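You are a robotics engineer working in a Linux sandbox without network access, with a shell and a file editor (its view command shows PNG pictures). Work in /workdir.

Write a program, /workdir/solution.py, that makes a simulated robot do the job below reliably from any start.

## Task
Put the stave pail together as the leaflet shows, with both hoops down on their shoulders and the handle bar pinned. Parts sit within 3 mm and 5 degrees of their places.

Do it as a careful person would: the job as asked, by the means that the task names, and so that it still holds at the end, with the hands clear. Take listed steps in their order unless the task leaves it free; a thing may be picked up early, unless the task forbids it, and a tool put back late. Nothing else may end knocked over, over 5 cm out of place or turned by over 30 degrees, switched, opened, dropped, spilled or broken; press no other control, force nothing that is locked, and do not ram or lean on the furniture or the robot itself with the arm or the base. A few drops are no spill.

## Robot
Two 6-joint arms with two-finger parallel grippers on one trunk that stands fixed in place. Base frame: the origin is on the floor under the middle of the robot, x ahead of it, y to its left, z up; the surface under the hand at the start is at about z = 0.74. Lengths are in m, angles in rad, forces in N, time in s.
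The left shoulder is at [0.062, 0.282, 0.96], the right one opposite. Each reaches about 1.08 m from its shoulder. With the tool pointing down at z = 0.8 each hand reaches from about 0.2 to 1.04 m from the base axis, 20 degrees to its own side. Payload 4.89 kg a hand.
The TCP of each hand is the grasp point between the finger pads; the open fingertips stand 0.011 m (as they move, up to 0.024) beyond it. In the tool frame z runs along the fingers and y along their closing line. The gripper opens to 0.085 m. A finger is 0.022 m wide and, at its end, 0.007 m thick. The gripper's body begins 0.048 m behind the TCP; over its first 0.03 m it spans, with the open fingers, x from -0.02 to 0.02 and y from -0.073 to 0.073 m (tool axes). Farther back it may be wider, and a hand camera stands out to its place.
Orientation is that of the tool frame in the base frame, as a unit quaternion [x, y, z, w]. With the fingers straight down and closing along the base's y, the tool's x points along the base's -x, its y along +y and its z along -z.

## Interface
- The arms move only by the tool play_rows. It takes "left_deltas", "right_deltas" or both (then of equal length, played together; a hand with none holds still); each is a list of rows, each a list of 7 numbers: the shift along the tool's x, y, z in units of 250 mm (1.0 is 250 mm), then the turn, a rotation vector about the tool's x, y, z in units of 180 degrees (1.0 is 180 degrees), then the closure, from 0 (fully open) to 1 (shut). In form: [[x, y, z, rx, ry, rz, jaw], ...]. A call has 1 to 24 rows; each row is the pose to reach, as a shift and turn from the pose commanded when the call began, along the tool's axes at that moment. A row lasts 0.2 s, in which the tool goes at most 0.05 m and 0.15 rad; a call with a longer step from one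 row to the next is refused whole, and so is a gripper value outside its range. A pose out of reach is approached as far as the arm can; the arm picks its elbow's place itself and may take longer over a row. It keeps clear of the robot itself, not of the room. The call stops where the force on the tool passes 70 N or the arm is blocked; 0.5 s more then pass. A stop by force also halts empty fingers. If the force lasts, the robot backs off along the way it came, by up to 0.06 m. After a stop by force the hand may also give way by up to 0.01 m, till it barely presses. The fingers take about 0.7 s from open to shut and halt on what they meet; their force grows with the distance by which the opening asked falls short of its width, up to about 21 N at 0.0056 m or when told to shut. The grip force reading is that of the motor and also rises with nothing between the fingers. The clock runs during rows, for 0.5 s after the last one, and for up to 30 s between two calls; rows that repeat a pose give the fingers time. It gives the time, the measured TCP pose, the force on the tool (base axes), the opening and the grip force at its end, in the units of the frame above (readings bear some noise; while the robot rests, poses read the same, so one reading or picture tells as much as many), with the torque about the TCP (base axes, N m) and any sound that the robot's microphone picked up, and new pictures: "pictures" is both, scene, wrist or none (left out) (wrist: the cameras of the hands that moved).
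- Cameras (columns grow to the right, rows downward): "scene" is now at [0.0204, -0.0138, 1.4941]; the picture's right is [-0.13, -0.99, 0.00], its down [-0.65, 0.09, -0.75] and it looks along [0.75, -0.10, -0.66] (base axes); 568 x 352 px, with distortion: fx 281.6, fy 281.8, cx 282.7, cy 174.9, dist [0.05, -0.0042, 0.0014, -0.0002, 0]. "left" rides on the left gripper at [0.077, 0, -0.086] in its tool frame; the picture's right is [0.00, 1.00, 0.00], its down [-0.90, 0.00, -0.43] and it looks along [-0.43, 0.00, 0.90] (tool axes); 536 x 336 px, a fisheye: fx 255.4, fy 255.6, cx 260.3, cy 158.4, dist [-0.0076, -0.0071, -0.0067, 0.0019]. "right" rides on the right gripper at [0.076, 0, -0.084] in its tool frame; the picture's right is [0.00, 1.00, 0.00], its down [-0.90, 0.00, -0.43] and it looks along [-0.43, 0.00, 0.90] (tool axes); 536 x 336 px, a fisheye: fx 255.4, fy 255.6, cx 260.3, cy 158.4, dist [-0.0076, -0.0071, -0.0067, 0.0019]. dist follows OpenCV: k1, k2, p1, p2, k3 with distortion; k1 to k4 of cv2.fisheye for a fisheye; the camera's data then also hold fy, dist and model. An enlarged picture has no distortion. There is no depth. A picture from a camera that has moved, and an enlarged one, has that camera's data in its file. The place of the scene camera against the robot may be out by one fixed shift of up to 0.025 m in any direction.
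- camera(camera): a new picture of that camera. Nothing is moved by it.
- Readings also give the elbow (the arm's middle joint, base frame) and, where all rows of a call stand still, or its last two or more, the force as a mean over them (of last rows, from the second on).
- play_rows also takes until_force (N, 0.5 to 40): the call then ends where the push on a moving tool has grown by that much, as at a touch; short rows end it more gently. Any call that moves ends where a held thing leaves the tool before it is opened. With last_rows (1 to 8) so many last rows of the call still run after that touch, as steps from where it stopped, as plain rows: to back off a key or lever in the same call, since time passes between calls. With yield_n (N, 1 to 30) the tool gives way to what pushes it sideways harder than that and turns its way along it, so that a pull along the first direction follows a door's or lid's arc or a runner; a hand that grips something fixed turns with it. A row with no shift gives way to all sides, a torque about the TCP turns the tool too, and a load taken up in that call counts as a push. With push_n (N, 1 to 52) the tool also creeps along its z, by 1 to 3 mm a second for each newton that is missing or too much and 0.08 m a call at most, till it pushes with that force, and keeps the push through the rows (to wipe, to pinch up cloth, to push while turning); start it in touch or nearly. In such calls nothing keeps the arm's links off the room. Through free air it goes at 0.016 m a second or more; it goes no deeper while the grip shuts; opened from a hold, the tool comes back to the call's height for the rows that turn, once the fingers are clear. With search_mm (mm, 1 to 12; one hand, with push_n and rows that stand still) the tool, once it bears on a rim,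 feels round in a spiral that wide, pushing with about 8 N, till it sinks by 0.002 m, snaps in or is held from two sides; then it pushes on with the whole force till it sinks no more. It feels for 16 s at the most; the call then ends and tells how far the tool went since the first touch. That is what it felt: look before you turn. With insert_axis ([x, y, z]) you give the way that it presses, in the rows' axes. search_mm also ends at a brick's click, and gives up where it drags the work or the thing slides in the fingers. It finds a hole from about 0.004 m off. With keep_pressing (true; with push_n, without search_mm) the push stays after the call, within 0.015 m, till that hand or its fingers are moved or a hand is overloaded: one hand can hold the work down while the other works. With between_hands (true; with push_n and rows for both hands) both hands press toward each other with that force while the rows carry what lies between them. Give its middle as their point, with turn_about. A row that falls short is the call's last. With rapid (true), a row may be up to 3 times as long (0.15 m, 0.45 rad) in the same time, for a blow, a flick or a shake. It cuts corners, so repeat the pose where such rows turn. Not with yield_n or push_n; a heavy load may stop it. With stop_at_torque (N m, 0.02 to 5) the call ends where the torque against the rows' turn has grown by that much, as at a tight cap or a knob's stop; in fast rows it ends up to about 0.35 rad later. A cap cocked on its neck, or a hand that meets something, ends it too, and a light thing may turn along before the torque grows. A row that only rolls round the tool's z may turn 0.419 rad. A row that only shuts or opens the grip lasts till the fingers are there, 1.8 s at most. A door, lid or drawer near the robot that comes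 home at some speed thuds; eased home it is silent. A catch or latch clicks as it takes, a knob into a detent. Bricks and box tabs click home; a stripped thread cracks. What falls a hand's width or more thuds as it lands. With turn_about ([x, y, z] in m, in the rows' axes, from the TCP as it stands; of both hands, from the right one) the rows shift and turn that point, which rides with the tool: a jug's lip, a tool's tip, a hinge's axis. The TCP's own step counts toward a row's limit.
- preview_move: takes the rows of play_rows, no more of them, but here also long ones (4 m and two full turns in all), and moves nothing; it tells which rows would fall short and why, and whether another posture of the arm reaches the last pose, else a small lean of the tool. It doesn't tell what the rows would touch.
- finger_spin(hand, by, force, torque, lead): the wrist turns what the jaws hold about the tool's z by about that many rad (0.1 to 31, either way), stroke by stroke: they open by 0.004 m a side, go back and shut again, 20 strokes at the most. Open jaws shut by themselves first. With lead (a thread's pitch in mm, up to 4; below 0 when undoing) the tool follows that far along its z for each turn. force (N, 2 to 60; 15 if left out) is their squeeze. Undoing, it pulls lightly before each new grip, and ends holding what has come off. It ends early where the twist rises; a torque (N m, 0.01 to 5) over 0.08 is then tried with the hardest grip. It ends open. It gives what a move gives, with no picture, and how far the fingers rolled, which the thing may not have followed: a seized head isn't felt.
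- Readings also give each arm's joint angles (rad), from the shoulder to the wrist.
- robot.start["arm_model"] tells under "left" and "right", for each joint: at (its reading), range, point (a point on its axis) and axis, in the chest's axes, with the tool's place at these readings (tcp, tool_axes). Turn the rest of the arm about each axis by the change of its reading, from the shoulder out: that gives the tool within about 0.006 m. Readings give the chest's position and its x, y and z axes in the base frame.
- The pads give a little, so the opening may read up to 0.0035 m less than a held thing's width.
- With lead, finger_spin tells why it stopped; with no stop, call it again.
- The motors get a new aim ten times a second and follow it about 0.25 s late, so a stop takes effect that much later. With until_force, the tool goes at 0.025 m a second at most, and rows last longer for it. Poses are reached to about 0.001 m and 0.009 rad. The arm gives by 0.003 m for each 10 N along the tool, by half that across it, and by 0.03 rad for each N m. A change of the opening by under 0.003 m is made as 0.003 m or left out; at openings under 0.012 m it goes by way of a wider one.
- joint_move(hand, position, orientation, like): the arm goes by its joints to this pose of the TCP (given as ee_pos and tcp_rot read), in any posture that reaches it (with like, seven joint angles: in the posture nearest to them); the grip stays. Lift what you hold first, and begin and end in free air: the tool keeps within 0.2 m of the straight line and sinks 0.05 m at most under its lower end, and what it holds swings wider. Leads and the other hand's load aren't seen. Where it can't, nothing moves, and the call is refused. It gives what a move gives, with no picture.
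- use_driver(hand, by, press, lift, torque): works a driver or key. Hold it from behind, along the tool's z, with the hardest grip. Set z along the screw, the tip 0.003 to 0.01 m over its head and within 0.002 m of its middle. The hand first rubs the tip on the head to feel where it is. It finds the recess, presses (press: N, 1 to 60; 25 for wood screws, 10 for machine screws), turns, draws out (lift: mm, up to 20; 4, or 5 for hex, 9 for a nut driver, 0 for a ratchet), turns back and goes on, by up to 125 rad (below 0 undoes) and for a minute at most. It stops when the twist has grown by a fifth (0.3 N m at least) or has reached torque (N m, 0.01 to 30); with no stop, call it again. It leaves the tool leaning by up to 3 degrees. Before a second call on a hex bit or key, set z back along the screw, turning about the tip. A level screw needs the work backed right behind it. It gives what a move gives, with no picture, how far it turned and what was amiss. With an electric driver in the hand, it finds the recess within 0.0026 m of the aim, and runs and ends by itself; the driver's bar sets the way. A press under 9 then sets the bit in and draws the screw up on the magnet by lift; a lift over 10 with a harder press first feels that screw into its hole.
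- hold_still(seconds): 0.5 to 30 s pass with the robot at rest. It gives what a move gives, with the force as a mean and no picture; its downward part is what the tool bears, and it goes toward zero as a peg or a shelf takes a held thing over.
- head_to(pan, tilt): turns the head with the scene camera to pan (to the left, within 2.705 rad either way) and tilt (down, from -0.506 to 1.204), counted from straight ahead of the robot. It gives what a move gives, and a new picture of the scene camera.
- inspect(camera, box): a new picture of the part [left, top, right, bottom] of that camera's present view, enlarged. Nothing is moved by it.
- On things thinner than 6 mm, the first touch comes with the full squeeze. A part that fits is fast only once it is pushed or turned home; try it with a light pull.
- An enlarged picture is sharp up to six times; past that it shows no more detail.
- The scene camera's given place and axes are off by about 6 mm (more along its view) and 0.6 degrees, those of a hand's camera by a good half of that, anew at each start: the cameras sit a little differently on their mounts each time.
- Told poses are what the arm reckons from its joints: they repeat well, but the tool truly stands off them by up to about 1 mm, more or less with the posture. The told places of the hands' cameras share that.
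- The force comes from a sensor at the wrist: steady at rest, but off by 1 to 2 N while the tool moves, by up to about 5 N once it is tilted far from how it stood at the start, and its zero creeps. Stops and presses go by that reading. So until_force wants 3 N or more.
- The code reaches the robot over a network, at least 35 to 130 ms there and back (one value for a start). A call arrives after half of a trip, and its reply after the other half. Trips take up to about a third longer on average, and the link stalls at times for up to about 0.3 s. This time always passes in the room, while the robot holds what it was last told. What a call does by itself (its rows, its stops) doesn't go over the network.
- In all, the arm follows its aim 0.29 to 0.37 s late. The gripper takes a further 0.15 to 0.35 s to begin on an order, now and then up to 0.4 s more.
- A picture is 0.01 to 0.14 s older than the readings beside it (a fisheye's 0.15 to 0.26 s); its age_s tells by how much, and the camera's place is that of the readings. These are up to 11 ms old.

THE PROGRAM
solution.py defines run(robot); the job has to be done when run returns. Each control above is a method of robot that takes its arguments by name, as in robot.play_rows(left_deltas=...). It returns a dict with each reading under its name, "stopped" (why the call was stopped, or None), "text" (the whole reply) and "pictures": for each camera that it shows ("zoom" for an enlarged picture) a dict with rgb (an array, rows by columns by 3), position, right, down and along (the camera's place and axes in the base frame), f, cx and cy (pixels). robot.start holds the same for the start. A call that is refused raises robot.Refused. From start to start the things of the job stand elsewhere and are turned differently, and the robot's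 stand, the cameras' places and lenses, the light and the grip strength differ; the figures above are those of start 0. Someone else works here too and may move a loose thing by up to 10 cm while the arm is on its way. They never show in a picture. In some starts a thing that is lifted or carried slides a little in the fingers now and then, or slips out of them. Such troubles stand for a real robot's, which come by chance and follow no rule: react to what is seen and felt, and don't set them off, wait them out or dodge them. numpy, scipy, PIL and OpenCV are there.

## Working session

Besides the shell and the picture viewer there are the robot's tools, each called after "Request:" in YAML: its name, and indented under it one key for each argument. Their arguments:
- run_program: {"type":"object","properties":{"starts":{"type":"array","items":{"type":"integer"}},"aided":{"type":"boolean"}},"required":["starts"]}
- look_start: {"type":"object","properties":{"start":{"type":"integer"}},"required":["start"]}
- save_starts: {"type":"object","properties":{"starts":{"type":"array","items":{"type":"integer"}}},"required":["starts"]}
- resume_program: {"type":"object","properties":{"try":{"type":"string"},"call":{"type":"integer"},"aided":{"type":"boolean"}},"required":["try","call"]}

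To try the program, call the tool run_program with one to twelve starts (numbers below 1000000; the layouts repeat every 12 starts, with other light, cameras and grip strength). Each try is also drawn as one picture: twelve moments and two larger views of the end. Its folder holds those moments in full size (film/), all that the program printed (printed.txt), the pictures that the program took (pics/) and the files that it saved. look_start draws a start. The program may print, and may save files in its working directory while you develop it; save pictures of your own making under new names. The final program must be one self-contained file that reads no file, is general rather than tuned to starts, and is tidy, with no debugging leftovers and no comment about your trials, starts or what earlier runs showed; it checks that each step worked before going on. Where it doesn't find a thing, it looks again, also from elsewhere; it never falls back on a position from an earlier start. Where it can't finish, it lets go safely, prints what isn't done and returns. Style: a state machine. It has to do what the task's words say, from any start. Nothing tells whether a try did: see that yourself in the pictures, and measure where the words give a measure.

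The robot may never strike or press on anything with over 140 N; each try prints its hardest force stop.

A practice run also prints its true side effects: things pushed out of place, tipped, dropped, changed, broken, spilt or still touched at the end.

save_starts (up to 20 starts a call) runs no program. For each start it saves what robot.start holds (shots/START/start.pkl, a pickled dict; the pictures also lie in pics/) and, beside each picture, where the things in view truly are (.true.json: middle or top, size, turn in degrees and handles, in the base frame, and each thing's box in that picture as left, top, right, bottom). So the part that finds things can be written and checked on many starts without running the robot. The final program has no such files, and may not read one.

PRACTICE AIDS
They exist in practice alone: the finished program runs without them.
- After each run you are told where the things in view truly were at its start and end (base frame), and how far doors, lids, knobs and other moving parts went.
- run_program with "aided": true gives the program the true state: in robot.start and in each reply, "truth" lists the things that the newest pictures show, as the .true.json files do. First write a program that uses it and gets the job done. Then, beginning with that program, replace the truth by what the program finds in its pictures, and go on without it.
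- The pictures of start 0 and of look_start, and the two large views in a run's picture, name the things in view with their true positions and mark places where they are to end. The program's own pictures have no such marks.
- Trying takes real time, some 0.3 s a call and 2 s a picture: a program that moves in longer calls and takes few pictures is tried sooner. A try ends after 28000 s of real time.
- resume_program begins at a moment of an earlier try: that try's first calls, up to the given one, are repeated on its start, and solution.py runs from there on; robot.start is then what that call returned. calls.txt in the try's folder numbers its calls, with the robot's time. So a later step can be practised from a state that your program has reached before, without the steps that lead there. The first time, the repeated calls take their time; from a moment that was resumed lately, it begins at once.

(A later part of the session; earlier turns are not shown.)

```bash
cd /workdir; cat src/f_grasp.py
```

```text
from e_motion import *  # dev

# ------------------------------------------------------------------- grasps

class Grasp:
    """The tool's pose in a part's frame. With a `final` grasp the part can be put in its place."""

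    def __init__(self, tip, along, closing, width, cost, final):
        self.T = pose(tip - along * fingertip(width), np.column_stack([np.cross(closing, along), closing, along]))
        self.width, self.cost, self.final = width, cost, final


def both_ways(tip, along, closing, width, cost, final=False):
    return [Grasp(np.asarray(tip, float), along, side * closing, width, cost, final) for side in (1, -1)]


def degrees(*angles):
    return [math.radians(a) * side for a in angles for side in ((1, -1) if a else (1,))]


BALANCE = {kind: 0.455 * length for kind, length in STAVE_LENGTH.items()}


def width_grasps(kind):
    """From edge to edge of a stave."""
    grasps = []
    for z in np.array([8, 22, 55, 70, 100, 130, 165] if kind == "long" else [8, 20, 30, 55, 65, 108]) * MM:
        corner = max(stave_outline(STAVE_RADII[np.searchsorted(SHOULDERS, z)]), key=lambda point: point[0])
        for face, lean in itertools.product((1, -1), degrees(0, 15, 30, 45)):
            for deep in np.array([10, 7, 4.5, 2.5] + [0.8, -1.5] * (face > 0)) * MM:
                tip = [0, corner[1] + face * (deep - 11 * MM * abs(math.sin(lean))), z]
                cost = 12 * abs(z - BALANCE[kind]) + lean ** 2 + 150 * max(7 * MM - deep, 0)
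                grasps += both_ways(tip, face * EY * math.cos(lean) + EZ * math.sin(lean), EX, 2 * corner[0], cost)
    return grasps


def stave_grasps(kind):
    top, long = STAVE_LENGTH[kind], kind == "long"
    thick = STAVE_RADII - APOTHEM
    grasps = width_grasps(kind)
    for tilt in degrees(0, 15, 30, 45, 60, 75, 90):
        along = np.array([math.sin(tilt), 0, -math.cos(tilt)])
        reach = (15 if long else 13 - 3 * abs(math.sin(2 * tilt))) * MM
        for aside in np.array([0, 4, -4, 8, -8]) * MM:
            centre = np.array([aside, thick[2] / 2, top - (22 if long else 14) * MM])
            grasps += both_ways(centre + reach * along, along, EY, thick[2], 1.2 * tilt ** 2 + 50 * abs(aside), True)
    for lean in degrees(0, 15, 30, 45):
        along = np.array([0, math.sin(lean), -math.cos(lean)])
        grasps += both_ways([0, 5 * MM, top - 12 * MM] + 10 * MM * along, along, EX, 38 * MM, 1 + lean ** 2)
    for lean in degrees(0, 15, 30, 45, 60, 90, 120, 135, 150, 165) + [math.pi]:
        along = np.array([math.cos(lean), 0, math.sin(lean)])
        for section, z in enumerate(np.array([20, 65, 106][:2 + long]) * MM):
            for deep in np.array([12, 4, -4]) * MM:
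                if math.sin(lean) > -0.8 and (abs(math.sin(lean)) < 0.6 or section == 0):
                    cost = 12 * abs(z - BALANCE[kind]) + 50 * (12 * MM - deep)
                    grasps += both_ways([0, thick[section] / 2, z] + deep * along, along, EY, thick[section], cost)
    return grasps


def crown_grasps(kind):
    """Shallow grasps on the top of a stave that stands in the pail."""
    thick, grasps = STAVE_RADII[2] - APOTHEM, []
    for tilt in degrees(0, 15, 30):
        along = np.array([math.sin(tilt), 0, -math.cos(tilt)])
        tip = [0, thick / 2, STAVE_LENGTH[kind] - 10.5 * MM + 9 * MM * abs(math.sin(tilt))]
        grasps += both_ways(tip, along, EY, thick, 4 * tilt ** 2)
    return grasps


def brace_grasps():
    """Across the top of a long stave in the pail, clear of the bar and of a hand on the bar's head."""
    grasps = []
    for lean in degrees(20, 30, 45):
        along, across = np.array([[0, math.sin(lean), -math.cos(lean)], [0, math.cos(lean), math.sin(lean)]])
        corner = STAVE_LENGTH["long"] * EZ + np.array([0, 11, -18] if lean > 0 else [0, 18, -24]) * MM
        grasps += both_ways(corner - 11 * MM * across, along, EX, 38 * MM, 0.0)
    return grasps


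PINCH = {"wide": 11 * MM, "narrow": 9 * MM}


def rim_grasps(radius, height, depth, faces):
    grasps = []
    for out in map(heading, np.arange(24) * math.pi / 12):
        for face in faces:
            for tilt in degrees(0, 20):
                along = -face * EZ * math.cos(tilt) + np.cross(EZ, out) * math.sin(tilt)
                z = height / 2 + face * (height / 2 - depth + 11 * MM * abs(math.sin(tilt)))
                grasps += both_ways((radius - MM) * out + z * EZ, along, out, 2 * MM, 8 * tilt ** 2, True)
    return grasps


def bar_grasps():
    grasps = []
    for face in (1, -1):
        for tilt in np.radians([0, 10, 20, 30]):
            along = np.array([math.sin(tilt), 0, -face * math.cos(tilt)])
            z = -face * (4.7 * MM - 11 * MM * math.sin(tilt))
            x = BAR_NECK - 3.5 * MM - 11 * MM * math.cos(tilt)
            grasps += both_ways([x, 0, z], along, EY, 30 * MM, 5 * tilt ** 2, True)
    for closing, down in ((EY, EZ), (EY, -EZ), (EZ, EY), (EZ, -EY)):
        for tilt in degrees(0, 30):
            for x in (0.0, -0.03, 0.03, 0.06):
                tip = x * EX + (4.5 * MM - 11 * MM * abs(math.sin(tilt))) * down
                grasps += both_ways(tip, down * math.cos(tilt) + EX * math.sin(tilt), closing, BAR_SIDE,
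                                    10 * abs(x) + tilt ** 2)
    return grasps


def pin_grasps():
    grasps = []
    for out in map(heading, np.arange(24) * math.pi / 12):
        closing = np.cross(EZ, out)
        grasps += both_ways((PIN_SHAFT + 15 * MM) * EZ, -EZ, closing, 2 * PIN_HEAD_R, 0.0, True)
        for tilt, deep in itertools.product(np.radians([35, 45, 55, 65, 75]), (5.2 * MM, 4 * MM)):
            tip = (11 * MM * math.cos(tilt) - deep) * out + (PIN_SHAFT + 3 * MM + 11 * MM * math.sin(tilt)) * EZ
            grasps += both_ways(tip, -out * math.sin(tilt) - EZ * math.cos(tilt), closing, 2 * PIN_HEAD_R,
                                300 * (5.2 * MM - deep), True)
    return grasps


GRASPS = {kind: stave_grasps(kind) for kind in STAVE_LENGTH}
GRASPS.update({kind: rim_grasps(*HOOPS[kind], PINCH[kind], (1, -1)) for kind in HOOPS})
GRASPS.update(bottom=rim_grasps(RIM, RIM_TOP, 8 * MM, (1,)), bar=bar_grasps(), pin=pin_grasps())


# ------------------------------------------------------------------ planning

class Seat:
    """A place for a part, the poses by which it gets there from free air, and how the other hand has to help."""

    def __init__(self, name, way, cost=0.0, helper=None):
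        self.name, self.way, self.cost, self.helper = name, np.array(way), cost, helper


class Choice:
    def __init__(self, cost, **fields):
        self.cost = cost
        self.__dict__.update(fields)


def cheapest(options, examine, bound=math.inf, patience=40):
    """The best choice among (least cost, option) pairs, which `examine` turns into a choice or into None."""
    best = None
    for floor, option in sorted(options, key=lambda pair: pair[0]):
        patience -= best is not None
        if floor >= bound or patience < 0:
            break
        choice = examine(option)
        if choice and floor + choice.cost < bound:
            best = choice
            bound = best.cost = floor + choice.cost
    return best


def tightness(clearance):
    """What a small clearance costs."""
    return math.inf if clearance < 1.2 * MM else max(0.0, 7 * MM - clearance) ** 2 / (3 * MM) ** 2


def strain(q):
    """What awkward postures cost: a nearly straight elbow, a wrist near its limits."""
    over = lambda value, limit: np.maximum(value - limit, 0)
    return (3 * over(-q[..., 2], -0.5) + over(np.abs(q[..., 4] - math.pi / 2), 0.5) + 0.04 * np.abs(q[..., 5])
            + 2 * over(np.abs(q[..., 5]), 2.8) + over(np.abs(q[..., 1] + q[..., 2] - q[..., 3]), 0.8))


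def backed(T, distance):
    return T @ pose(-distance * EZ)


def covered(space, thing):
    """Whether something lies on the thing."""
    near = space.points[space.tree.query_ball_point(thing.middle, thing.shape.radius + 0.03)]
    near = near[near[:, 2] > thing.skin[:, 2].min() + 0.008]
    lifted = [thing.shape.depths(apply(inv(shifted(thing.T, up * EZ)), near)).min(1) for up in (0, 0.006, 0.014, 0.03)]
    return ((np.min(lifted[1:], 0) < -2.5 * MM) & (lifted[0] > -1.5 * MM)).sum() > 5


def pick_options(world, arm, thing, grasps):
    """The grasps that the arm reaches from above, with what they cost."""
    if not grasps:
        return []
    T = thing.T @ np.reshape([g.T for g in grasps], (-1, 4, 4))
    q, ok = arm.kin.inverse(T)
    ok &= (T[:, 2, 2] < -0.3) & arm.kin.inverse(backed(T, 0.05))[1] & arm.kin.inverse(pose(0.03 * EZ) @ T)[1]
    pads = np.array([[11 * MM, g.width / 2 + 11 * MM, fingertip(g.width + 8 * MM)] for g in grasps])
    ok &= T[:, 2, 3] - (np.abs(T[:, 2, :3]) * pads).sum(1) > world.table_z
    cost = strain(q) + 1.5 * (1 + T[:, 2, 2]) + sum(2.0 * (np.abs(T - miss).max((1, 2)) < 0.2) for miss in thing.misses)
    return [(cost[k] + grasps[k].cost, grasps[k]) for k in np.nonzero(ok)[0]]


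def examine_pick(space, arm, thing, grasp):
    T = thing.T @ grasp.T
    corners = apply(T, np.vstack([gripper_corners(grasp.width + play) for play in (0, 8 * MM)]))
    if space.world.room_gaps(corners).min() < 1.0 * MM:
        return None
    closed = min(space.hand_gap(T, grasp.width, 7 * MM), space.hand_gap(shifted(T, 0.025 * EZ), grasp.width, 7 * MM))
    if closed < 1.2 * MM or space.arm_gaps(arm.kin, arm.joints(T), OPEN)[0] < 0.012:
        return None

    def examine(play):
        gaps = [space.hand_gap(backed(T, back), grasp.width + play, 7 * MM) for back in (0, 0.02, 0.05)]
        if space.world.room_gaps(apply(T, gripper_corners(grasp.width + play))).min() < 1.3 * MM:
            return None
        return Choice(tightness(min(closed, *gaps)), action="pick", arm=arm, thing=thing, grasp=grasp, opening=grasp.width + play)

    return cheapest([(0.0, 20 * MM), (0.3, 13 * MM), (1.5, 8 * MM)], examine)


class Stance:
    """An arm imagined at a pose."""

    def __init__(self, arm, T, width):
        self.arm, self.T, self.width = arm, T, width
        self.balls = arm_balls(arm.kin.forward(arm.joints(T))[1])[0]
        self.space = Space(World(), beside=self)

    def leaves_room(self, arm, T, width, least=3 * MM):
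        return (arm is not self.arm and self.space.arm_gaps(arm.kin, arm.joints(T), width)[0] > 0.015
                and self.space.hand_gap(T, width) > least and self.space.hand_gap(backed(T, 0.04), width) > 2 * least)


def plan_holds(world, arms, thing, grasps):
    """All ways to take hold of a thing where it stands, best first."""
    space, holds = Space(world, [thing] + [arm.load for arm in arms]), []
    for arm in arms:
        for cost, grasp in pick_options(world, arm, thing, grasps):
            hold = examine_pick(space, arm, thing, grasp)
            if hold and hold.cost < math.inf:
                hold.cost += cost
                hold.stance = Stance(arm, thing.T @ grasp.T, grasp.width)
                holds.append(hold)
    return sorted(holds, key=lambda hold: hold.cost)


RELEASE = 9 * MM


def plan_seat(space, arm, shape, grip, width, seats, slack=0.0):
    """The best seat for a part that the tool holds with the pose `grip` in the part's frame. `slack` eases the margins."""
    def examine(seat):
        tools = seat.way @ grip
        if seat.helper and not all(seat.helper.stance.leaves_room(arm, T, width, 3 * MM - slack) for T in tools[::-1]):
            return None
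        if space.load_gap(shape, seat.way[0]) < 6 * MM - slack:
            return None
        if space.arm_gaps(arm.kin, arm.kin.inverse(tools)[0], width).min() < 0.012 - slack:
            return None
        gaps = [space.hand_gap(T, width, 7 * MM) for T in tools[:-1]]
        gaps += [space.hand_gap(backed(tools[-1], back), width + RELEASE, 7 * MM) for back in (0, 0.03)]
        gaps.append(space.world.room_gaps(apply(tools[-1], gripper_corners(width))).min() + 4 * MM)
        return Choice(tightness(min(gaps) + slack / 2) / 2, seat=seat)

    options = []
    ends = np.array([[seat.way[0] @ grip, seat.way[-1] @ grip, backed(seat.way[-1] @ grip, 0.04)] for seat in seats])
    q, ok = arm.kin.inverse(ends, LEAST_BEND - 40 * slack)
    for seat, rows, fine in zip(seats, q.reshape(-1, 3, 6), ok.reshape(-1, 3)):
        if fine.all() and np.ptp(rows, axis=0).max() < 1.0:
            options.append((seat.cost + strain(rows).max(), seat))
    return cheapest(options, examine, patience=8)


def hands_apart(giving, taking):
    """The least clearance between two grippers on one part, as the second comes and the first leaves."""
    near = gripper_skin(round(giving.width / MM) + 10)
    gaps = [gripper_gaps(apply(inv(backed(taking.T, a)) @ backed(giving.T, b), near[::3]), taking.width + 20 * MM).min()
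            for a, b in ((0, 0), (0.04, 0), (0, 0.04))]
    return min(gaps)


def takers(space, arm, thing, seats):
    """The final grasps with which the arm could seat the thing, best first."""
    found = []
    for grasp in sorted((g for g in GRASPS[thing.kind] if g.final), key=lambda g: g.cost):
        if len(found) >= 12:
            break
        seating = plan_seat(space, arm, thing.shape, grasp.T, grasp.width, seats)
        if seating:
            found.append((grasp.cost + seating.cost, grasp))
    return sorted(found, key=lambda pair: pair[0])


RELAY = 4.0


def plan_fetch(world, arms, things, seats):
    """The best thing to take next, with which arm and grasp, be it straight to a seat or by way of the other hand."""
    best = None
    spaces = {thing: Space(world, [thing]) for thing in things}
    things = [thing for thing in things if not covered(spaces[thing], thing)]
    for relay, thing, arm in itertools.product((False, True), things, arms):
        space, bound = spaces[thing], best.cost if best else math.inf
        options = pick_options(world, arm, thing, [g for g in GRASPS[thing.kind] if g.final != relay])
        least = min(seat.cost for seat in seats)
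        options = [(cost + relay * RELAY + least, grasp) for cost, grasp in options if cost + relay * RELAY + least < bound]
        seconds = takers(space, arms[1 - arms.index(arm)], thing, seats) if relay and options else []

        def examine(grasp):
            pick = examine_pick(space, arm, thing, grasp)
            if pick and relay:
                rest = next((cost for cost, second in seconds if hands_apart(grasp, second) > 8 * MM), math.inf)
            else:
                seating = pick and plan_seat(space, arm, thing.shape, grasp.T, grasp.width, seats)
                rest = seating.cost if seating else math.inf
            if pick:
                pick.cost += rest - least
            return pick

        if seconds or not relay:
            best = cheapest(options, examine, bound) or best
    return best


def plan_relay(world, giver, taker, seats, places):
    """Where the giver should hold out its load, and how the taker should grasp it."""
    thing = giver.load
    space = Space(world, [thing])
    giving = Choice(0, T=inv(giver.grip), width=giver.width)
    turns = Rotation.random(1500, random_state=0).as_matrix()
    held = np.array([[pose(place - R @ thing.shape.middle, R) for R in turns] for place in places]).reshape(-1, 4, 4)

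    def postures(arm, T):
        q, ok = arm.kin.inverse(T)
        return q, np.where(ok & arm.kin.inverse(backed(T, 0.07))[1], strain(q) + 2 * (1 + T[:, 2, 2]) ** 2, math.inf)

    first, first_cost = postures(giver, held @ giving.T)
    first_cost += 0.1 * np.abs(first - giver.joints(giver.T)).sum(1)

    def examine(grasp):
        apart = hands_apart(giving, grasp)
        second, second_cost = postures(taker, held @ grasp.T)
        total = first_cost + second_cost
        for k in np.argsort(total)[:40 * (apart > 5 * MM)]:
            if (total[k] < math.inf and space.gaps(giver.kin, first[k], OPEN, apply(giver.grip, thing.shape.sparse))[0] >= MARGIN
                    and space.gaps(taker.kin, second[k], OPEN)[0] >= MARGIN
                    and Stance(giver, held[k] @ giving.T, giver.width).leaves_room(taker, held[k] @ grasp.T, grasp.width)):
                return Choice(total[k] + tightness(apart / 2), held=held[k], grasp=grasp)
        return None

    return cheapest(takers(space, taker, thing, seats), examine, patience=5)


UPSIDES = {"short": [EZ, EY, -EY], "long": [EZ, EY, -EY], "bar": [EZ, -EZ, EY, -EY], "wide": [EZ, -EZ],
           "narrow": [EZ, -EZ], "bottom": [EZ], "pin": [heading(k * math.pi / 12) for k in range(24)]}


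def upside(kind, tool):
    """Of the sides that a part can rest with upward, the one toward a tool with this pose in the part's frame."""
    return min(UPSIDES[kind], key=lambda up: up @ tool[:3, 2])


def plan_lift(world, arms, things):
    """The best grasp on any of the things that is only to be set down elsewhere."""
    best = None
    for thing in things:
        space = Space(world, [thing])
        grasps = [g for g in GRASPS[thing.kind] if upside(thing.kind, g.T) @ g.T[:3, 2] < -0.55]
        for arm in [] if covered(space, thing) else arms:
            examine = functools.partial(examine_pick, space, arm, thing)
            best = cheapest(pick_options(world, arm, thing, grasps), examine, best.cost if best else math.inf) or best
    return best


def plan_parking(world, arm, avoid):
    """The tool's pose at which its load comes to rest in the open, well away from the point to avoid."""
    thing, space = arm.load, Space(world, [arm.load])
    up = upside(thing.kind, inv(arm.grip))
    tool = pose(R=frame(up, np.roll(up, 1) + 0.1).T) @ pose(-thing.shape.middle) @ inv(arm.grip)
    load = apply(arm.grip, thing.shape.sparse)
    lowest = apply(tool, np.vstack([load, *gripper_corners(arm.width)]))[:, 2].min()
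    spots = layers((lattice(world.table + [[0.13], [-0.13]], 0.03), world.table_z))
    room = space.near(spots + 0.02 * EZ, 0.2) - np.linalg.norm(apply(tool, load)[:, :2], axis=1).max()
    costs = (30 * np.maximum(0.08 - room, 0) + 20 * np.maximum(0.28 - np.linalg.norm(spots - avoid, axis=1), 0)
             + 10 * np.maximum(np.linalg.norm((spots - arm.base)[:, :2], axis=1) - 0.66, 0) + np.linalg.norm(spots - thing.middle, axis=1))
    T = np.array([[pose(spot - lowest * EZ, rot(a * EZ)) @ tool for a in np.arange(8) * math.pi / 4] for spot in spots]).reshape(-1, 4, 4)
    q, ok = arm.kin.inverse(T)
    ok &= arm.kin.inverse(pose(0.14 * EZ) @ T)[1]
    costs = np.repeat(costs, 8) + 2 * strain(q)

    def examine(T):
        above = arm.kin.inverse([shifted(T, up * EZ) for up in (0.02, 0.06)])[0]
        free = space.gaps(arm.kin, above, arm.width + 0.02, load)[0].min() > 0.012
        return Choice(0, T=T) if free and min(space.hand_gap(T, OPEN), space.load_gap(thing.shape, T @ arm.grip)) > 0.012 else None

    return cheapest(zip(costs[ok], T[ok]), examine)


def laid_flat(world, thing):
    """The pose of a lying thing once it has nothing under it but the table."""
    up = thing.T[:3, :3] @ upside(thing.kind, inv(thing.T) @ pose(R=DOWN))
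    flat = centred(thing.kind, thing.middle, rot(math.acos(min(up[2], 1)) * unit(np.cross(up, EZ))) @ thing.T[:3, :3])
    return shifted(flat.T, (world.table_z - flat.skin[:, 2].min()) * EZ)


def plan_drag(world, arms, thing):
    """A press with the shut fingers, and a pull, that bring a lying thing to where it can be lifted."""
    space, flat, axis = Space(world, [thing]), laid_flat(world, thing), thing.T[:3, :3] @ thing.shape.axis
    if thing.kind not in SLENDER or abs(axis[2]) > 0.4:
        return None
    near = space.points[space.tree.query_ball_point(thing.middle, 0.22)]
    overlap = lambda shift: (thing.shape.depths(apply(inv(shifted(thing.T, shift)), near)).min(1) < -MM).sum()
    bearing, at_first = math.atan2(axis[1], axis[0]), overlap(0 * EZ)

    def press(T, along, R):
        spot = pose(apply(T, thing.shape.middle + along * thing.shape.axis), R)
        skin = apply(T, thing.shape.skin)
        under = np.all(np.abs(apply(inv(spot), skin)[:, :2]) < [12 * MM, 8 * MM], 1)
        return pose([*spot[:2, 3], skin[under, 2].max(initial=world.table_z) + fingertip(0.0)], R)

    @functools.lru_cache(maxsize=None)
    def outcome(a, length):
        end = shifted(flat, length * heading(a))
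        free = all(overlap(d * heading(a)) <= at_first + 4 for d in np.arange(0.006, length, 0.006))
        return free and space.load_gap(thing.shape, end) > 6 * MM and plan_lift(world.changed([thing]), arms, [thing.at(end)])

    def examine(option):
        arm, along, R, a, length = option
        T, shift = press(thing.T, along, R), length * heading(a)
        poses = [shifted(T, up * EZ) for up in (0.05, 0.02, 0)] + [shifted(press(flat, along, R), t * shift) for t in (0.6, 1)]
        if not outcome(a, length) or not arm.reaches(poses):
            return None
        if space.arm_gaps(arm.kin, arm.kin.inverse(poses)[0], 0.0).min() < 0.012:
            return None
        clearance = min(space.hand_gap(T, 0.0, 7 * MM) for T in poses + [shifted(T, t * shift) for t in (0.15, 0.35)])
        return Choice(tightness(clearance) + outcome(a, length).cost, action="drag", arm=arm, thing=thing, T=T, shift=shift)

    options = []
    for arm, along, k in itertools.product(arms, np.array([0, 0.3, -0.3, 0.6, -0.6]) * thing.shape.radius, range(4)):
        R = rot((bearing + k * math.pi / 2) * EZ) @ DOWN
        posture = strain(arm.joints(pose(thing.middle, R))) + 0.5 * (k % 2)
        for a, length in itertools.product(np.arange(12) * math.pi / 6, (0.04, 0.07, 0.11)):
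            cost = posture + 10 * length + abs(along) * (5 + 60 * abs(math.sin(a)))
            options.append((cost, (arm, along, R, bearing + a, length)))
    return cheapest(options, examine, patience=60)


def slides_freely(space, thing, shift):
    least = min(space.load_gap(thing.shape, thing.T), 8 * MM)
    return all(space.load_gap(thing.shape, shifted(thing.T, t * shift)) >= least for t in (0.25, 0.5, 0.75, 1))


def plan_draw(world, arms, ring, shift):
    """A pinch on the rim of the bottom or of a hoop, by which it can be drawn along the table."""
    space = Space(world, [ring])
    leading = [g for g in GRASPS[ring.kind] if unit((ring.T @ g.T)[:2, 3] - ring.middle[:2]) @ unit(shift[:2]) > 0.7]
    for hold in plan_holds(world, arms, ring, leading):
        way = [shifted(hold.stance.T, t * shift) for t in (0.25, 0.5, 0.75, 1)]
        if hold.arm.reaches(way) and min(space.hand_gap(T, 0.015) for T in way) > 4 * MM:
            hold.action, hold.opening, hold.shift = "draw", 11 * MM, shift
            return hold
    return None


def first(plans):
    return next(filter(None, plans), None)


def plan_removal(world, arms, crowd, thing):
    """A way to draw a hoop out from under a thing, or else to lift or drag one of the crowd round it."""
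    def draws(hoop):
        space, away = Space(world, [hoop, thing]), math.atan2(*(hoop.middle - thing.middle)[1::-1])
        shifts = [length * heading(away + a) for length in (0.07, 0.05, 0.03) for a in degrees(0, 20, 40)]
        on_table = lambda point: np.all((point[:2] > world.table[0] + 0.05) & (point[:2] < world.table[1] - 0.05))
        return (plan_draw(world, arms, hoop, s) for s in shifts if on_table(hoop.middle + s) and slides_freely(space, hoop, s))

    under = [t for t in crowd if t.kind in HOOPS and cKDTree(t.skin).query(thing.skin)[0].min() < 6 * MM]
    return (first(plan for hoop in under for plan in draws(hoop)) or plan_lift(world, arms, crowd)
            or first(plan_drag(world, arms, t) for t in crowd))


def plan_clearing(world, arms, things, loose):
    """The first step toward getting one of the things into the open: on the thing itself, or on what is in its way."""
    def by(planner, thing):
        beside = cKDTree(thing.skin)
        crowd = [t for t in loose if t is not thing and beside.query(t.skin[::5])[0].min() < 0.08]
        plan = planner(world, arms, thing)
        if plan or not crowd or not planner(world.changed(crowd), arms, thing):
            return plan
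        needed = [t for t in crowd if not planner(world.changed(set(crowd) - {t}), arms, thing)]
        return plan_removal(world, arms, needed, thing) or plan_removal(world, arms, crowd, thing)

    lift = lambda world, arms, thing: plan_lift(world, arms, [thing])
    return plan_lift(world, arms, things) or first(by(planner, thing) for planner in (lift, plan_drag) for thing in things)


FARTHEST = 0.845


def plan_site(world, arms, bottom):
    """The shift that brings the bottom to where both hands reach all round it."""
    space = Space(world, world.of_kind(*GRASPS))

    def cost(shift):
        reach = max(np.linalg.norm((bottom.middle + shift - arm.base)[:2]) for arm in arms)
        return 4 * max(reach - FARTHEST, 0) + np.linalg.norm(shift) + 0.03 * shift.any()

    shifts = [d * heading(a) for d in (0, 0.03, 0.045, 0.06, 0.08, 0.1, 0.125, 0.15) for a in np.radians(range(120, 241, 15))]
    return next(shift for shift in sorted(shifts, key=cost) if slides_freely(space, bottom, shift))
```

```bash
cd /workdir; cat src/g_find.py
```

```text
from f_grasp import *  # dev

# ----------------------------------------------------- finding what is there

class Grid:
    """Square cells over a rectangle of the table, into which pictures are swept at a chosen height."""

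    def __init__(self, rectangle, step):
        self.low, self.step = rectangle[0], step
        blocks = np.ceil((rectangle[1] - rectangle[0]) / step / 8).astype(int)
        self.size = tuple(8 * blocks)
        self.coarse = self.points(8 * np.moveaxis(np.indices(blocks + 2), 0, -1) - 4.5, 0.0)

    def points(self, cells, z):
        xy = self.low + self.step * np.asarray(cells)
        return np.concatenate([xy, z + 0 * xy[..., :1]], -1)

    def cells(self, pts):
        return tuple(np.clip(np.round((pts[..., :2] - self.low) / self.step).astype(int), 0, np.subtract(self.size, 1)).T)

    def pixels(self, view, z):
        return cv2.resize(view.project(self.coarse + z * EZ).astype(np.float32), None, fx=8, fy=8)[8:-8, 8:-8]

    def sweep(self, view, image, z):
        return cv2.remap(image, self.pixels(view, z), None, cv2.INTER_LINEAR)


def find_table(views, z):
    """The rectangle of the green top, as its least and greatest x and y."""
    grid = Grid(np.array([[0.2, -1.0], [1.5, 1.0]]), 5 * MM)
    green = sum(grid.sweep(v, np.minimum(colours(v)[..., TABLE], unmasked(v)), z) / 255 for v in views)
    seen = sum(grid.sweep(v, unmasked(v), z) / 255 for v in views)
    top = cv2.morphologyEx((green > 0.3 * seen + 0.1).astype(np.uint8), cv2.MORPH_OPEN, np.ones((5, 5)))
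    labels, _ = ndimage.label(cv2.dilate(top, np.ones((9, 9))))
    cells = np.argwhere((labels == np.bincount(labels[top > 0], minlength=2).argmax()) & (top > 0))
    if len(cells) < 8000:
        raise Trouble("the table is not in sight")
    return grid.points(np.percentile(cells, [0.1, 99.9], axis=0), z)[:, :2]


@cached
def edge_image(view):
    """Per pixel, in 127ths: how clearly an edge runs there, as a vector at twice the angle of its normal."""
    channels = contrast(view).astype(np.float32) / 128
    gx, gy = cv2.Sobel(channels, -1, 1, 0), cv2.Sobel(channels, -1, 0, 1)
    xx, yy, xy = (gx * gx).sum(2), (gy * gy).sum(2), (gx * gy).sum(2)
    size = np.sqrt(xx + yy) + 1e-3
    clear = ramp(size, 0.7, 3) * ramp(size / cv2.dilate(size, np.ones((3, 3))), 0.55, 0.9)
    return (127 * cv2.merge([xx - yy, 2 * xy]) * (clear / size ** 2)[..., None]).astype(np.int8)


class Layer:
    """The level edges and a tint on which the views agree, within a range of heights."""

    def __init__(self, grid, views, heights, known, tint):
        self.grid = grid
        sums = np.zeros((len(heights),) + grid.size + (4,), np.float32)
        for view in views:
            free = cv2.erode(unmasked(view) * (1 - silhouette(view, known)), np.ones((5, 5))) / np.float32(255)
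            image = np.dstack([edge_image(view) / np.float32(127), tint(colours(view)) / np.float32(255), free])
            image[..., :3] *= free[..., None]
            along = np.gradient(grid.pixels(view, heights[0]), axis=0).view(np.complex64)
            back = np.conj(along / (np.abs(along) + 1e-9)) ** 2
            for total, z in zip(sums, heights):
                swept = grid.sweep(view, image, z)
                swept.view(np.complex64)[..., :1] *= back
                total += swept
        sums /= sums[..., 3:] + 2
        best = np.hypot(sums[..., 0], sums[..., 1]).argmax(0)
        self.edges = np.take_along_axis(sums, best[None, ..., None], 0)[0, ..., :2].copy()
        self.height = np.asarray(heights)[best]
        self.tint = sums[..., 2].max(0)

    def matches(self, outline, turns, count, tinted=False):
        """Where an outline, given as a closed line of points, lies on the edges: (merit, flat pose), best first."""
        step = self.grid.step
        reach = math.ceil(np.linalg.norm(outline, axis=1).max() / step) + 1
        ends = np.vstack([outline, outline[:1]]) @ [1, 1j] / step
        line = np.concatenate([np.linspace(a, b, math.ceil(2 * abs(b - a)), endpoint=False) for a, b in zip(ends, ends[1:])])
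        along = np.conj(np.gradient(line))
        edges = np.pad(self.edges, ((reach, reach), (reach, reach), (0, 0)))
        merit, angle = np.zeros(self.grid.size), np.zeros(self.grid.size)
        for turn in turns:
            spin = np.exp(1j * turn)
            cells = np.round((line * spin).view(float).reshape(-1, 2)).astype(int) + reach
            template = np.zeros((2 * reach + 1,) * 2 + (2,), np.float32)
            np.add.at(template, tuple(cells.T), (-(along / np.abs(along) / spin) ** 2 / len(line)).view(float).reshape(-1, 2))
            found = cv2.matchTemplate(edges, template, cv2.TM_CCORR)
            if tinted:
                inside = cv2.fillConvexPoly(np.zeros(template.shape[:2], np.float32), cv2.convexHull(cells[:, ::-1]), 1)
                found *= 0.15 + 0.85 * cv2.filter2D(self.tint, -1, inside / inside.sum())
            angle[found > merit] = turn
            merit = np.maximum(merit, found)
        peaks = np.argwhere((merit == ndimage.maximum_filter(merit, 11)) & (merit > 0.04))
        peaks = sorted(map(tuple, peaks), key=lambda cell: -merit[cell])[:count]
        return [(merit[cell], pose(self.grid.points(cell, 0.0), rot(angle[cell] * EZ))) for cell in peaks]

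    def level(self, flat, outline):
        """The height of the edges under an outline."""
        cells = self.grid.cells(apply(flat, layers(*[(outline * [t, 1], 0) for t in np.linspace(0.1, 0.9, 9)])))
        return np.average(self.height[cells], weights=(self.edges[cells] ** 2).sum(1) + 1e-6)


def rectangle(length, width):
    return np.array([[-1, -1], [1, -1], [1, 1], [-1, 1]]) * [length / 2, width / 2]


def pine(classes):
    return classes[..., PINE]


def paper(classes):
    return 255 - np.maximum(classes[..., WOOD], classes[..., TABLE])


def red(classes):
    return classes[..., RED]


def nearest_views(thing, views, count=10):
    showing = [v for v in views if sample(unmasked(v), v.project(thing.middle[None]))[0] > 250]
    return sorted(showing, key=lambda v: np.linalg.norm(v.pose[:3, 3] - thing.middle))[:count]


def core(thing):
    """Points well inside a thing that is all of one piece."""
    shape = thing.shape
    return apply(thing.T, shape.middle + 0.6 * (shape.sparse[::3] - shape.middle))


def crown(stave):
    """Points inside the top of a stave."""
    return apply(stave.T, cuboid(np.linspace(-11, 11, 5) * MM, (5 * MM,), STAVE_LENGTH[stave.kind] - np.array([5, 9, 13]) * MM))


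def share(points, views, colour):
    """How much of what lies at the points shows this class of colour."""
    pixels = [(v, v.project(points)) for v in views]
    shown = [sample(colours(v), px)[sample(unmasked(v), px) > 250, colour] for v, px in pixels]
    return np.concatenate(shown + [[0]]).mean() / 255


def clashes(thing, others):
    close = [o for o in others if np.linalg.norm(o.middle - thing.middle) < o.shape.radius + thing.shape.radius]
    return any((o.shape.depths(apply(inv(o.T), core(thing))).min(1) < 0).mean() > 0.15 for o in close)


def turned_over(thing):
    """The thing in the poses that look much like its own."""
    about_middle = lambda turn: thing.T @ pose(thing.shape.middle, rot(turn)) @ pose(-thing.shape.middle)
    if thing.kind in STAVE_LENGTH:
        return [thing.at(about_middle(math.pi * axis)) for axis in (EX, EY, EZ)]
    if thing.kind == "bottom":
        return [thing.at(about_middle(side * FACET / 3 * EZ)) for side in (1, -1)]
    return []


COUNTS = {"bottom": 1, "wide": 1, "narrow": 1, "short": 10, "long": 2, "bar": 1, "pin": 1,
          "rack": 2, "block": 1, "leaflet": 1}
FAINT, SEEN, SURE, CERTAIN = 0.25, 0.4, 0.52, 0.6


def freedom(world, thing):
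    """How a thing may differ from its pose. One that rests on the table is put exactly there and can only slide."""
    if thing.kind == "pin" and abs(thing.T[2, 2]) < 0.15:
        level = frame(thing.T[:3, 2] * [1, 1, 0], EZ)
    elif tilt_of(thing.T) < 0.015:
        level = rot(yaw_of(thing.T) * EZ)
    else:
        return FREE
    thing.T = centred(thing.kind, thing.middle, level).T
    height = thing.skin[:, 2].min() - world.table_z
    if abs(height) > 4 * MM:
        return UPRIGHT
    thing.T = shifted(thing.T, -height * EZ)
    return FLAT


def right_way_round(world, thing, views, others):
    guesses = [thing.at(thing.T)] + turned_over(thing)
    for guess in guesses:
        fit(guess, views, others, COARSE[1:], freedom(world, guess))
    sunk = lambda guess: max(0.0, world.table_z - 1.5 * MM - guess.skin[:, 2].min())
    return max(guesses, key=lambda guess: likeness(guess, views, others) - 15 * sunk(guess))


class Survey:
    """Brings the world up to date with a set of views. The things in `joined` can only move as one."""

    def __init__(self, world, views, joined=()):
        self.world, self.views, self.joined = world, views, joined
        self.grid = Grid(world.table + [[0.005, 0.05], [-0.04, -0.05]], 2.5 * MM)

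    def update(self):
        for step in (self.drop_gone, self.find_furniture, self.calibrate, self.find_standing_staves, self.calibrate,
                     self.find_rings, self.find_lying_staves, self.find_small_things, self.find_pin,
                     self.find_leaning_staves, self.calibrate, self.review, self.note_clutter):
            step()

    def unknowns(self):
        joined = [t for t in self.joined if t in self.world.things]
        loose = [Unknown([t], freedom(self.world, t)) for t in self.world.things if t not in joined]
        return loose + [Unknown(joined, FLAT)] if joined else loose

    def share(self, thing, colour, points=core):
        return share(points(thing), nearest_views(thing, self.views), colour)

    def is_there(self, thing):
        judge(thing, outlines(thing, nearest_views(thing, self.views), self.world.things))
        if thing.kind in STAVE_LENGTH and thing in self.joined:
            return thing.visible < 60 or self.share(thing, PINE, crown) > 0.65
        return thing.visible < 60 or thing.score > (SURE if thing.kind in SLENDER and thing not in self.joined else FAINT)

    def drop_gone(self):
        self.calibrate()
        self.world.things = list(filter(self.is_there, self.world.things))

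    def missing(self, *kinds):
        return sum(COUNTS[kind] - len(self.world.of_kind(kind)) for kind in kinds)

    def wanted(self, *kinds):
        """How many more of these kinds are looked for: the missing ones, and better finds for the doubtful ones."""
        return self.missing(*kinds) + sum(t.score < CERTAIN and t not in self.joined for t in self.world.of_kind(*kinds))

    def layer(self, heights, known, tint):
        return Layer(self.grid, self.views, self.world.table_z + np.array(heights) * MM, known, tint)

    def standing(self, kind, flat, height=0.0):
        return Thing(kind, shifted(flat, (self.world.table_z + height) * EZ))

    def best(self, guesses, spread=FREE, reaches=COARSE):
        """Fit each guess to the pictures and give the one that they bear out best."""
        views = nearest_views(guesses[0], self.views)
        for guess in guesses:
            fit(guess, views, self.world.things, reaches, spread)
        return max(guesses, key=lambda guess: guess.score)

    def right_way_round(self, thing):
        return right_way_round(self.world, thing, nearest_views(thing, self.views), self.world.things)

    def admit(self, finds, least=SEEN):
        things = self.world.things
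        for thing in sorted(finds, key=lambda t: -t.score - t.shape.radius * 3):
            if thing.score > least and self.wanted(thing.kind) and not clashes(thing, things):
                things.append(thing)
                if self.missing(thing.kind) < 0:
                    things.remove(min(set(self.world.of_kind(thing.kind)) - set(self.joined), key=lambda t: t.score))

    def find_furniture(self):
        layer = self.layer(range(5, 30, 5), self.world.things, paper)
        found = layer.matches(rectangle(0.04, LEAFLET[0]) + [0.02, 0], np.radians(range(-40, 41, 2)), 3 * self.missing("leaflet"), True)
        self.admit([self.best([self.standing("leaflet", T)], FLAT, (20, 15, 10, 6, 4, 3)) for _, T in found], FAINT)
        found = layer.matches(rectangle(*2 * RACK[:2]), np.radians(range(0, 180, 5)), 3 * self.missing("rack"))
        self.admit([self.best([self.standing("rack", T)], FLAT) for _, T in found], FAINT)

    def find_rings(self):
        layer = self.layer(range(5, 30, 5), self.world.of_kind("bottom", *HOOPS, *STAVE_LENGTH), paper)
        kinds = [kind for kind in ("bottom", *HOOPS) if self.missing(kind)]
        rings = [self.best([self.standing(kind, T @ turned(a * EZ)) for a in (0, 0.17, 0.35)[:1 if kind in HOOPS else 3]], FLAT)
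                 for _, T in layer.matches(polygon(0.08, 48), [0], len(kinds) + 1) for kind in kinds]
        for ring in sorted(rings, key=lambda t: -t.score):
            hollow = self.share(ring, TABLE) > 0.15
            apart = all(gap(ring.T, other.T)[0] > 0.03 for other in self.world.of_kind("bottom", *HOOPS))
            if apart and hollow == (ring.kind in HOOPS) and ring.score > FAINT and self.missing(ring.kind):
                self.world.things.append(ring)

    def find_standing_staves(self):
        finds = []
        for kind, length in STAVE_LENGTH.items():
            layer = self.layer(length / MM + np.array([-2, 2.5, 7]), self.world.of_kind(*STAVE_LENGTH), pine)
            for _, T in layer.matches(rectangle(0.038, 0.009), np.radians(range(0, 180, 15)), 6 * self.wanted(kind), True):
                foot = np.clip(layer.level(T, rectangle(0.038, 0.009)) + 2 * MM - length - self.world.table_z, 0, FLOOR)
                guesses = [self.standing(kind, T @ turned(a * EZ) @ pose(-5 * MM * EY), foot) for a in (0, math.pi)]
                if share(core(guesses[0]), self.views, WOOD) > 0.75:
                    finds.append(self.best(guesses, UPRIGHT))
        self.admit(finds)

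    def find_lying_staves(self):
        layer = self.layer(range(5, 50, 5), self.world.of_kind("leaflet", *STAVE_LENGTH), pine)
        finds = []
        for kind, (width, rolls) in itertools.product(STAVE_LENGTH, ((0.039, (0,)), (0.029, (-45, 45)), (0.018, (-105, -75)))):
            outline = rectangle(STAVE_LENGTH[kind], width)
            for _, T in layer.matches(outline, np.radians(range(0, 180, 4)), 2 * self.wanted(kind), True):
                middle = T[:3, 3] + layer.level(T, outline) * EZ
                guesses = [centred(kind, middle, T[:3, :3] @ frame(EX, EY) @ rot(roll * EZ)) for roll in np.radians(rolls)]
                if self.share(guesses[0], WOOD) > 0.75:
                    finds.append(self.best(guesses))
        finds = [self.right_way_round(t) for t in finds if t.score > 0.3 and self.share(t, PINE) > 0.72]
        self.admit(finds, SURE)

    def find_small_things(self):
        layer = self.layer(range(5, 30, 5), self.world.things, red)
        h, head = BAR_SIDE / 2, 15 * MM
        side = np.array([[-BAR_END, head], [BAR_NECK, head], [BAR_NECK, h], [BAR_END, h]])
        found = layer.matches(np.vstack([side, side[::-1] * [1, -1]]), np.radians(range(0, 360, 4)), 3 * self.missing("bar"))
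        self.admit([self.best([self.standing("bar", T @ turned(a * EZ), h) for a in (0, math.pi)]) for _, T in found])
        found = layer.matches(rectangle(2 * BLOCK[0], 2 * BLOCK[0]), np.radians(range(0, 90, 10)), 3 * self.missing("block"))
        self.admit([self.best([self.standing("block", T)], FLAT) for _, T in found])

    def find_pin(self):
        layer = self.layer(range(5, 55, 8), self.world.of_kind("leaflet"), red)
        redness = cv2.blur(layer.tint, (5, 5))
        spot = self.grid.points(np.unravel_index(redness.argmax(), redness.shape), self.world.table_z)
        head = (PIN_SHAFT + PIN_HEAD / 2) * EZ
        lying = [frame(heading(a), EZ) for a in np.arange(12) * math.pi / 6]
        guesses = [Thing("pin", pose(spot + PIN_HEAD_R * EZ - R @ head, R)) for R in lying] + [Thing("pin", pose(spot))]
        self.admit([self.best(guesses, (0.01, 0.01, 0.004, 0.1, 0.1, 0.4))])

    def leftovers(self):
        """Clouds of points that no view sees through and that the known things don't account for."""
        world, leaflets = self.world, self.world.of_kind("leaflet")
        grid, heights = Grid(world.table + [[0.01], [-0.02]], 5 * MM), world.table_z + np.arange(7, 200, 5) * MM
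        votes = np.zeros((len(heights),) + grid.size + (3,), np.float32)
        for view in self.views:
            seen = unmasked(view)
            ground = view.on_plane(np.dstack(np.indices(seen.shape)[::-1]), world.table_z)[..., :2]
            over_table = np.all((ground > world.table[0] + 0.01) & (ground < world.table[1] - 0.01), -1)
            solid = colours(view)[..., [WOOD, RED]].max(2)
            odd = np.where(silhouette(view, leaflets), colours(view)[..., PINE], solid * over_table)
            odd *= 1 - cv2.dilate(silhouette(view, [t for t in world.things if t not in leaflets]), np.ones((5, 5)))
            image = np.minimum(np.dstack([255 - cv2.dilate(solid, np.ones((3, 3))), odd, seen]), seen[..., None])
            for total, z in zip(votes, heights):
                total += grid.sweep(view, image, z)
        clear, odd, seen = np.moveaxis(votes, -1, 0)
        solid = (clear < 0.08 * seen) & (odd > 0.2 * seen + 255)
        cells = np.argwhere(solid)
        points = grid.points(cells[:, 1:], heights[cells[:, :1]])
        for leaflet in leaflets:
            solid[tuple(cells.T)] = leaflet.shape.depths(apply(inv(leaflet.T), points))[:, 0] > 6 * MM
        labels = ndimage.label(solid)[0][tuple(cells.T)]
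        clouds = [points[labels == k] for k, size in enumerate(np.bincount(labels)) if k and size > 50]
        return [cloud for cloud in clouds if cloud[:, 2].min() < world.table_z + 0.05]

    def find_leaning_staves(self):
        finds = []
        for cloud in self.leftovers() if self.wanted(*STAVE_LENGTH) else []:
            centre = cloud.mean(0)
            along, across, _ = np.linalg.svd(cloud - centre, full_matrices=False)[2]
            along *= math.copysign(1, along[2])
            low, high = np.percentile((cloud - centre) @ along, [1, 99])
            for kind, length in STAVE_LENGTH.items():
                if self.wanted(kind) and high - low > 0.05:
                    guesses = [centred(kind, centre + t * along, frame(along, across) @ rot(roll * EZ))
                               for t in (low + length / 2, (low + high) / 2, high - length / 2) for roll in (0, 0.8, 1.6, 2.4)]
                    finds.append(self.right_way_round(self.best(guesses, reaches=(14, 10) + COARSE)))
        self.admit(finds, SURE)

    def calibrate(self):
        """Fit all things and the cameras' mounts together."""
        adjust(self.unknowns(), self.views, reaches=(6, 4, 3, 2, 1.5, 1.5), camera="mount")

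    def review(self):
        """Settle which way round each thing is, now that all that hides it is known."""
        things = self.world.things
        adjust(self.unknowns(), self.views, (), FINE, "jitter")
        for k, thing in enumerate(things):
            if thing not in self.joined:
                others = things[:k] + things[k + 1:]
                thing.T = right_way_round(self.world, thing, nearest_views(thing, self.views, 14), others).T
                freedom(self.world, thing)

    def note_clutter(self):
        points = np.vstack(self.leftovers() + [np.zeros((0, 3))])
        for leaflet in self.world.of_kind("leaflet"):
            points = points[leaflet.shape.depths(apply(inv(leaflet.T), points))[:, 0] > 0.035]
        self.world.clutter = thinned(points, 8 * MM)


def place_camera(world, views, reaches, offsets=((0, 0, 0),)):
    """Find a camera's mount from the known things, setting out from each of the offsets."""
    mount, tries = views[0].mount, []
    start = mount.T
    for offset in offsets:
        mount.T = shifted(start, offset)
        scores = adjust([Unknown(world.things, FIXED)], views, reaches=reaches, camera="mount")
        tries.append((np.mean(scores), mount.T))
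    mount.T = max(tries, key=lambda pair: pair[0])[1]
```

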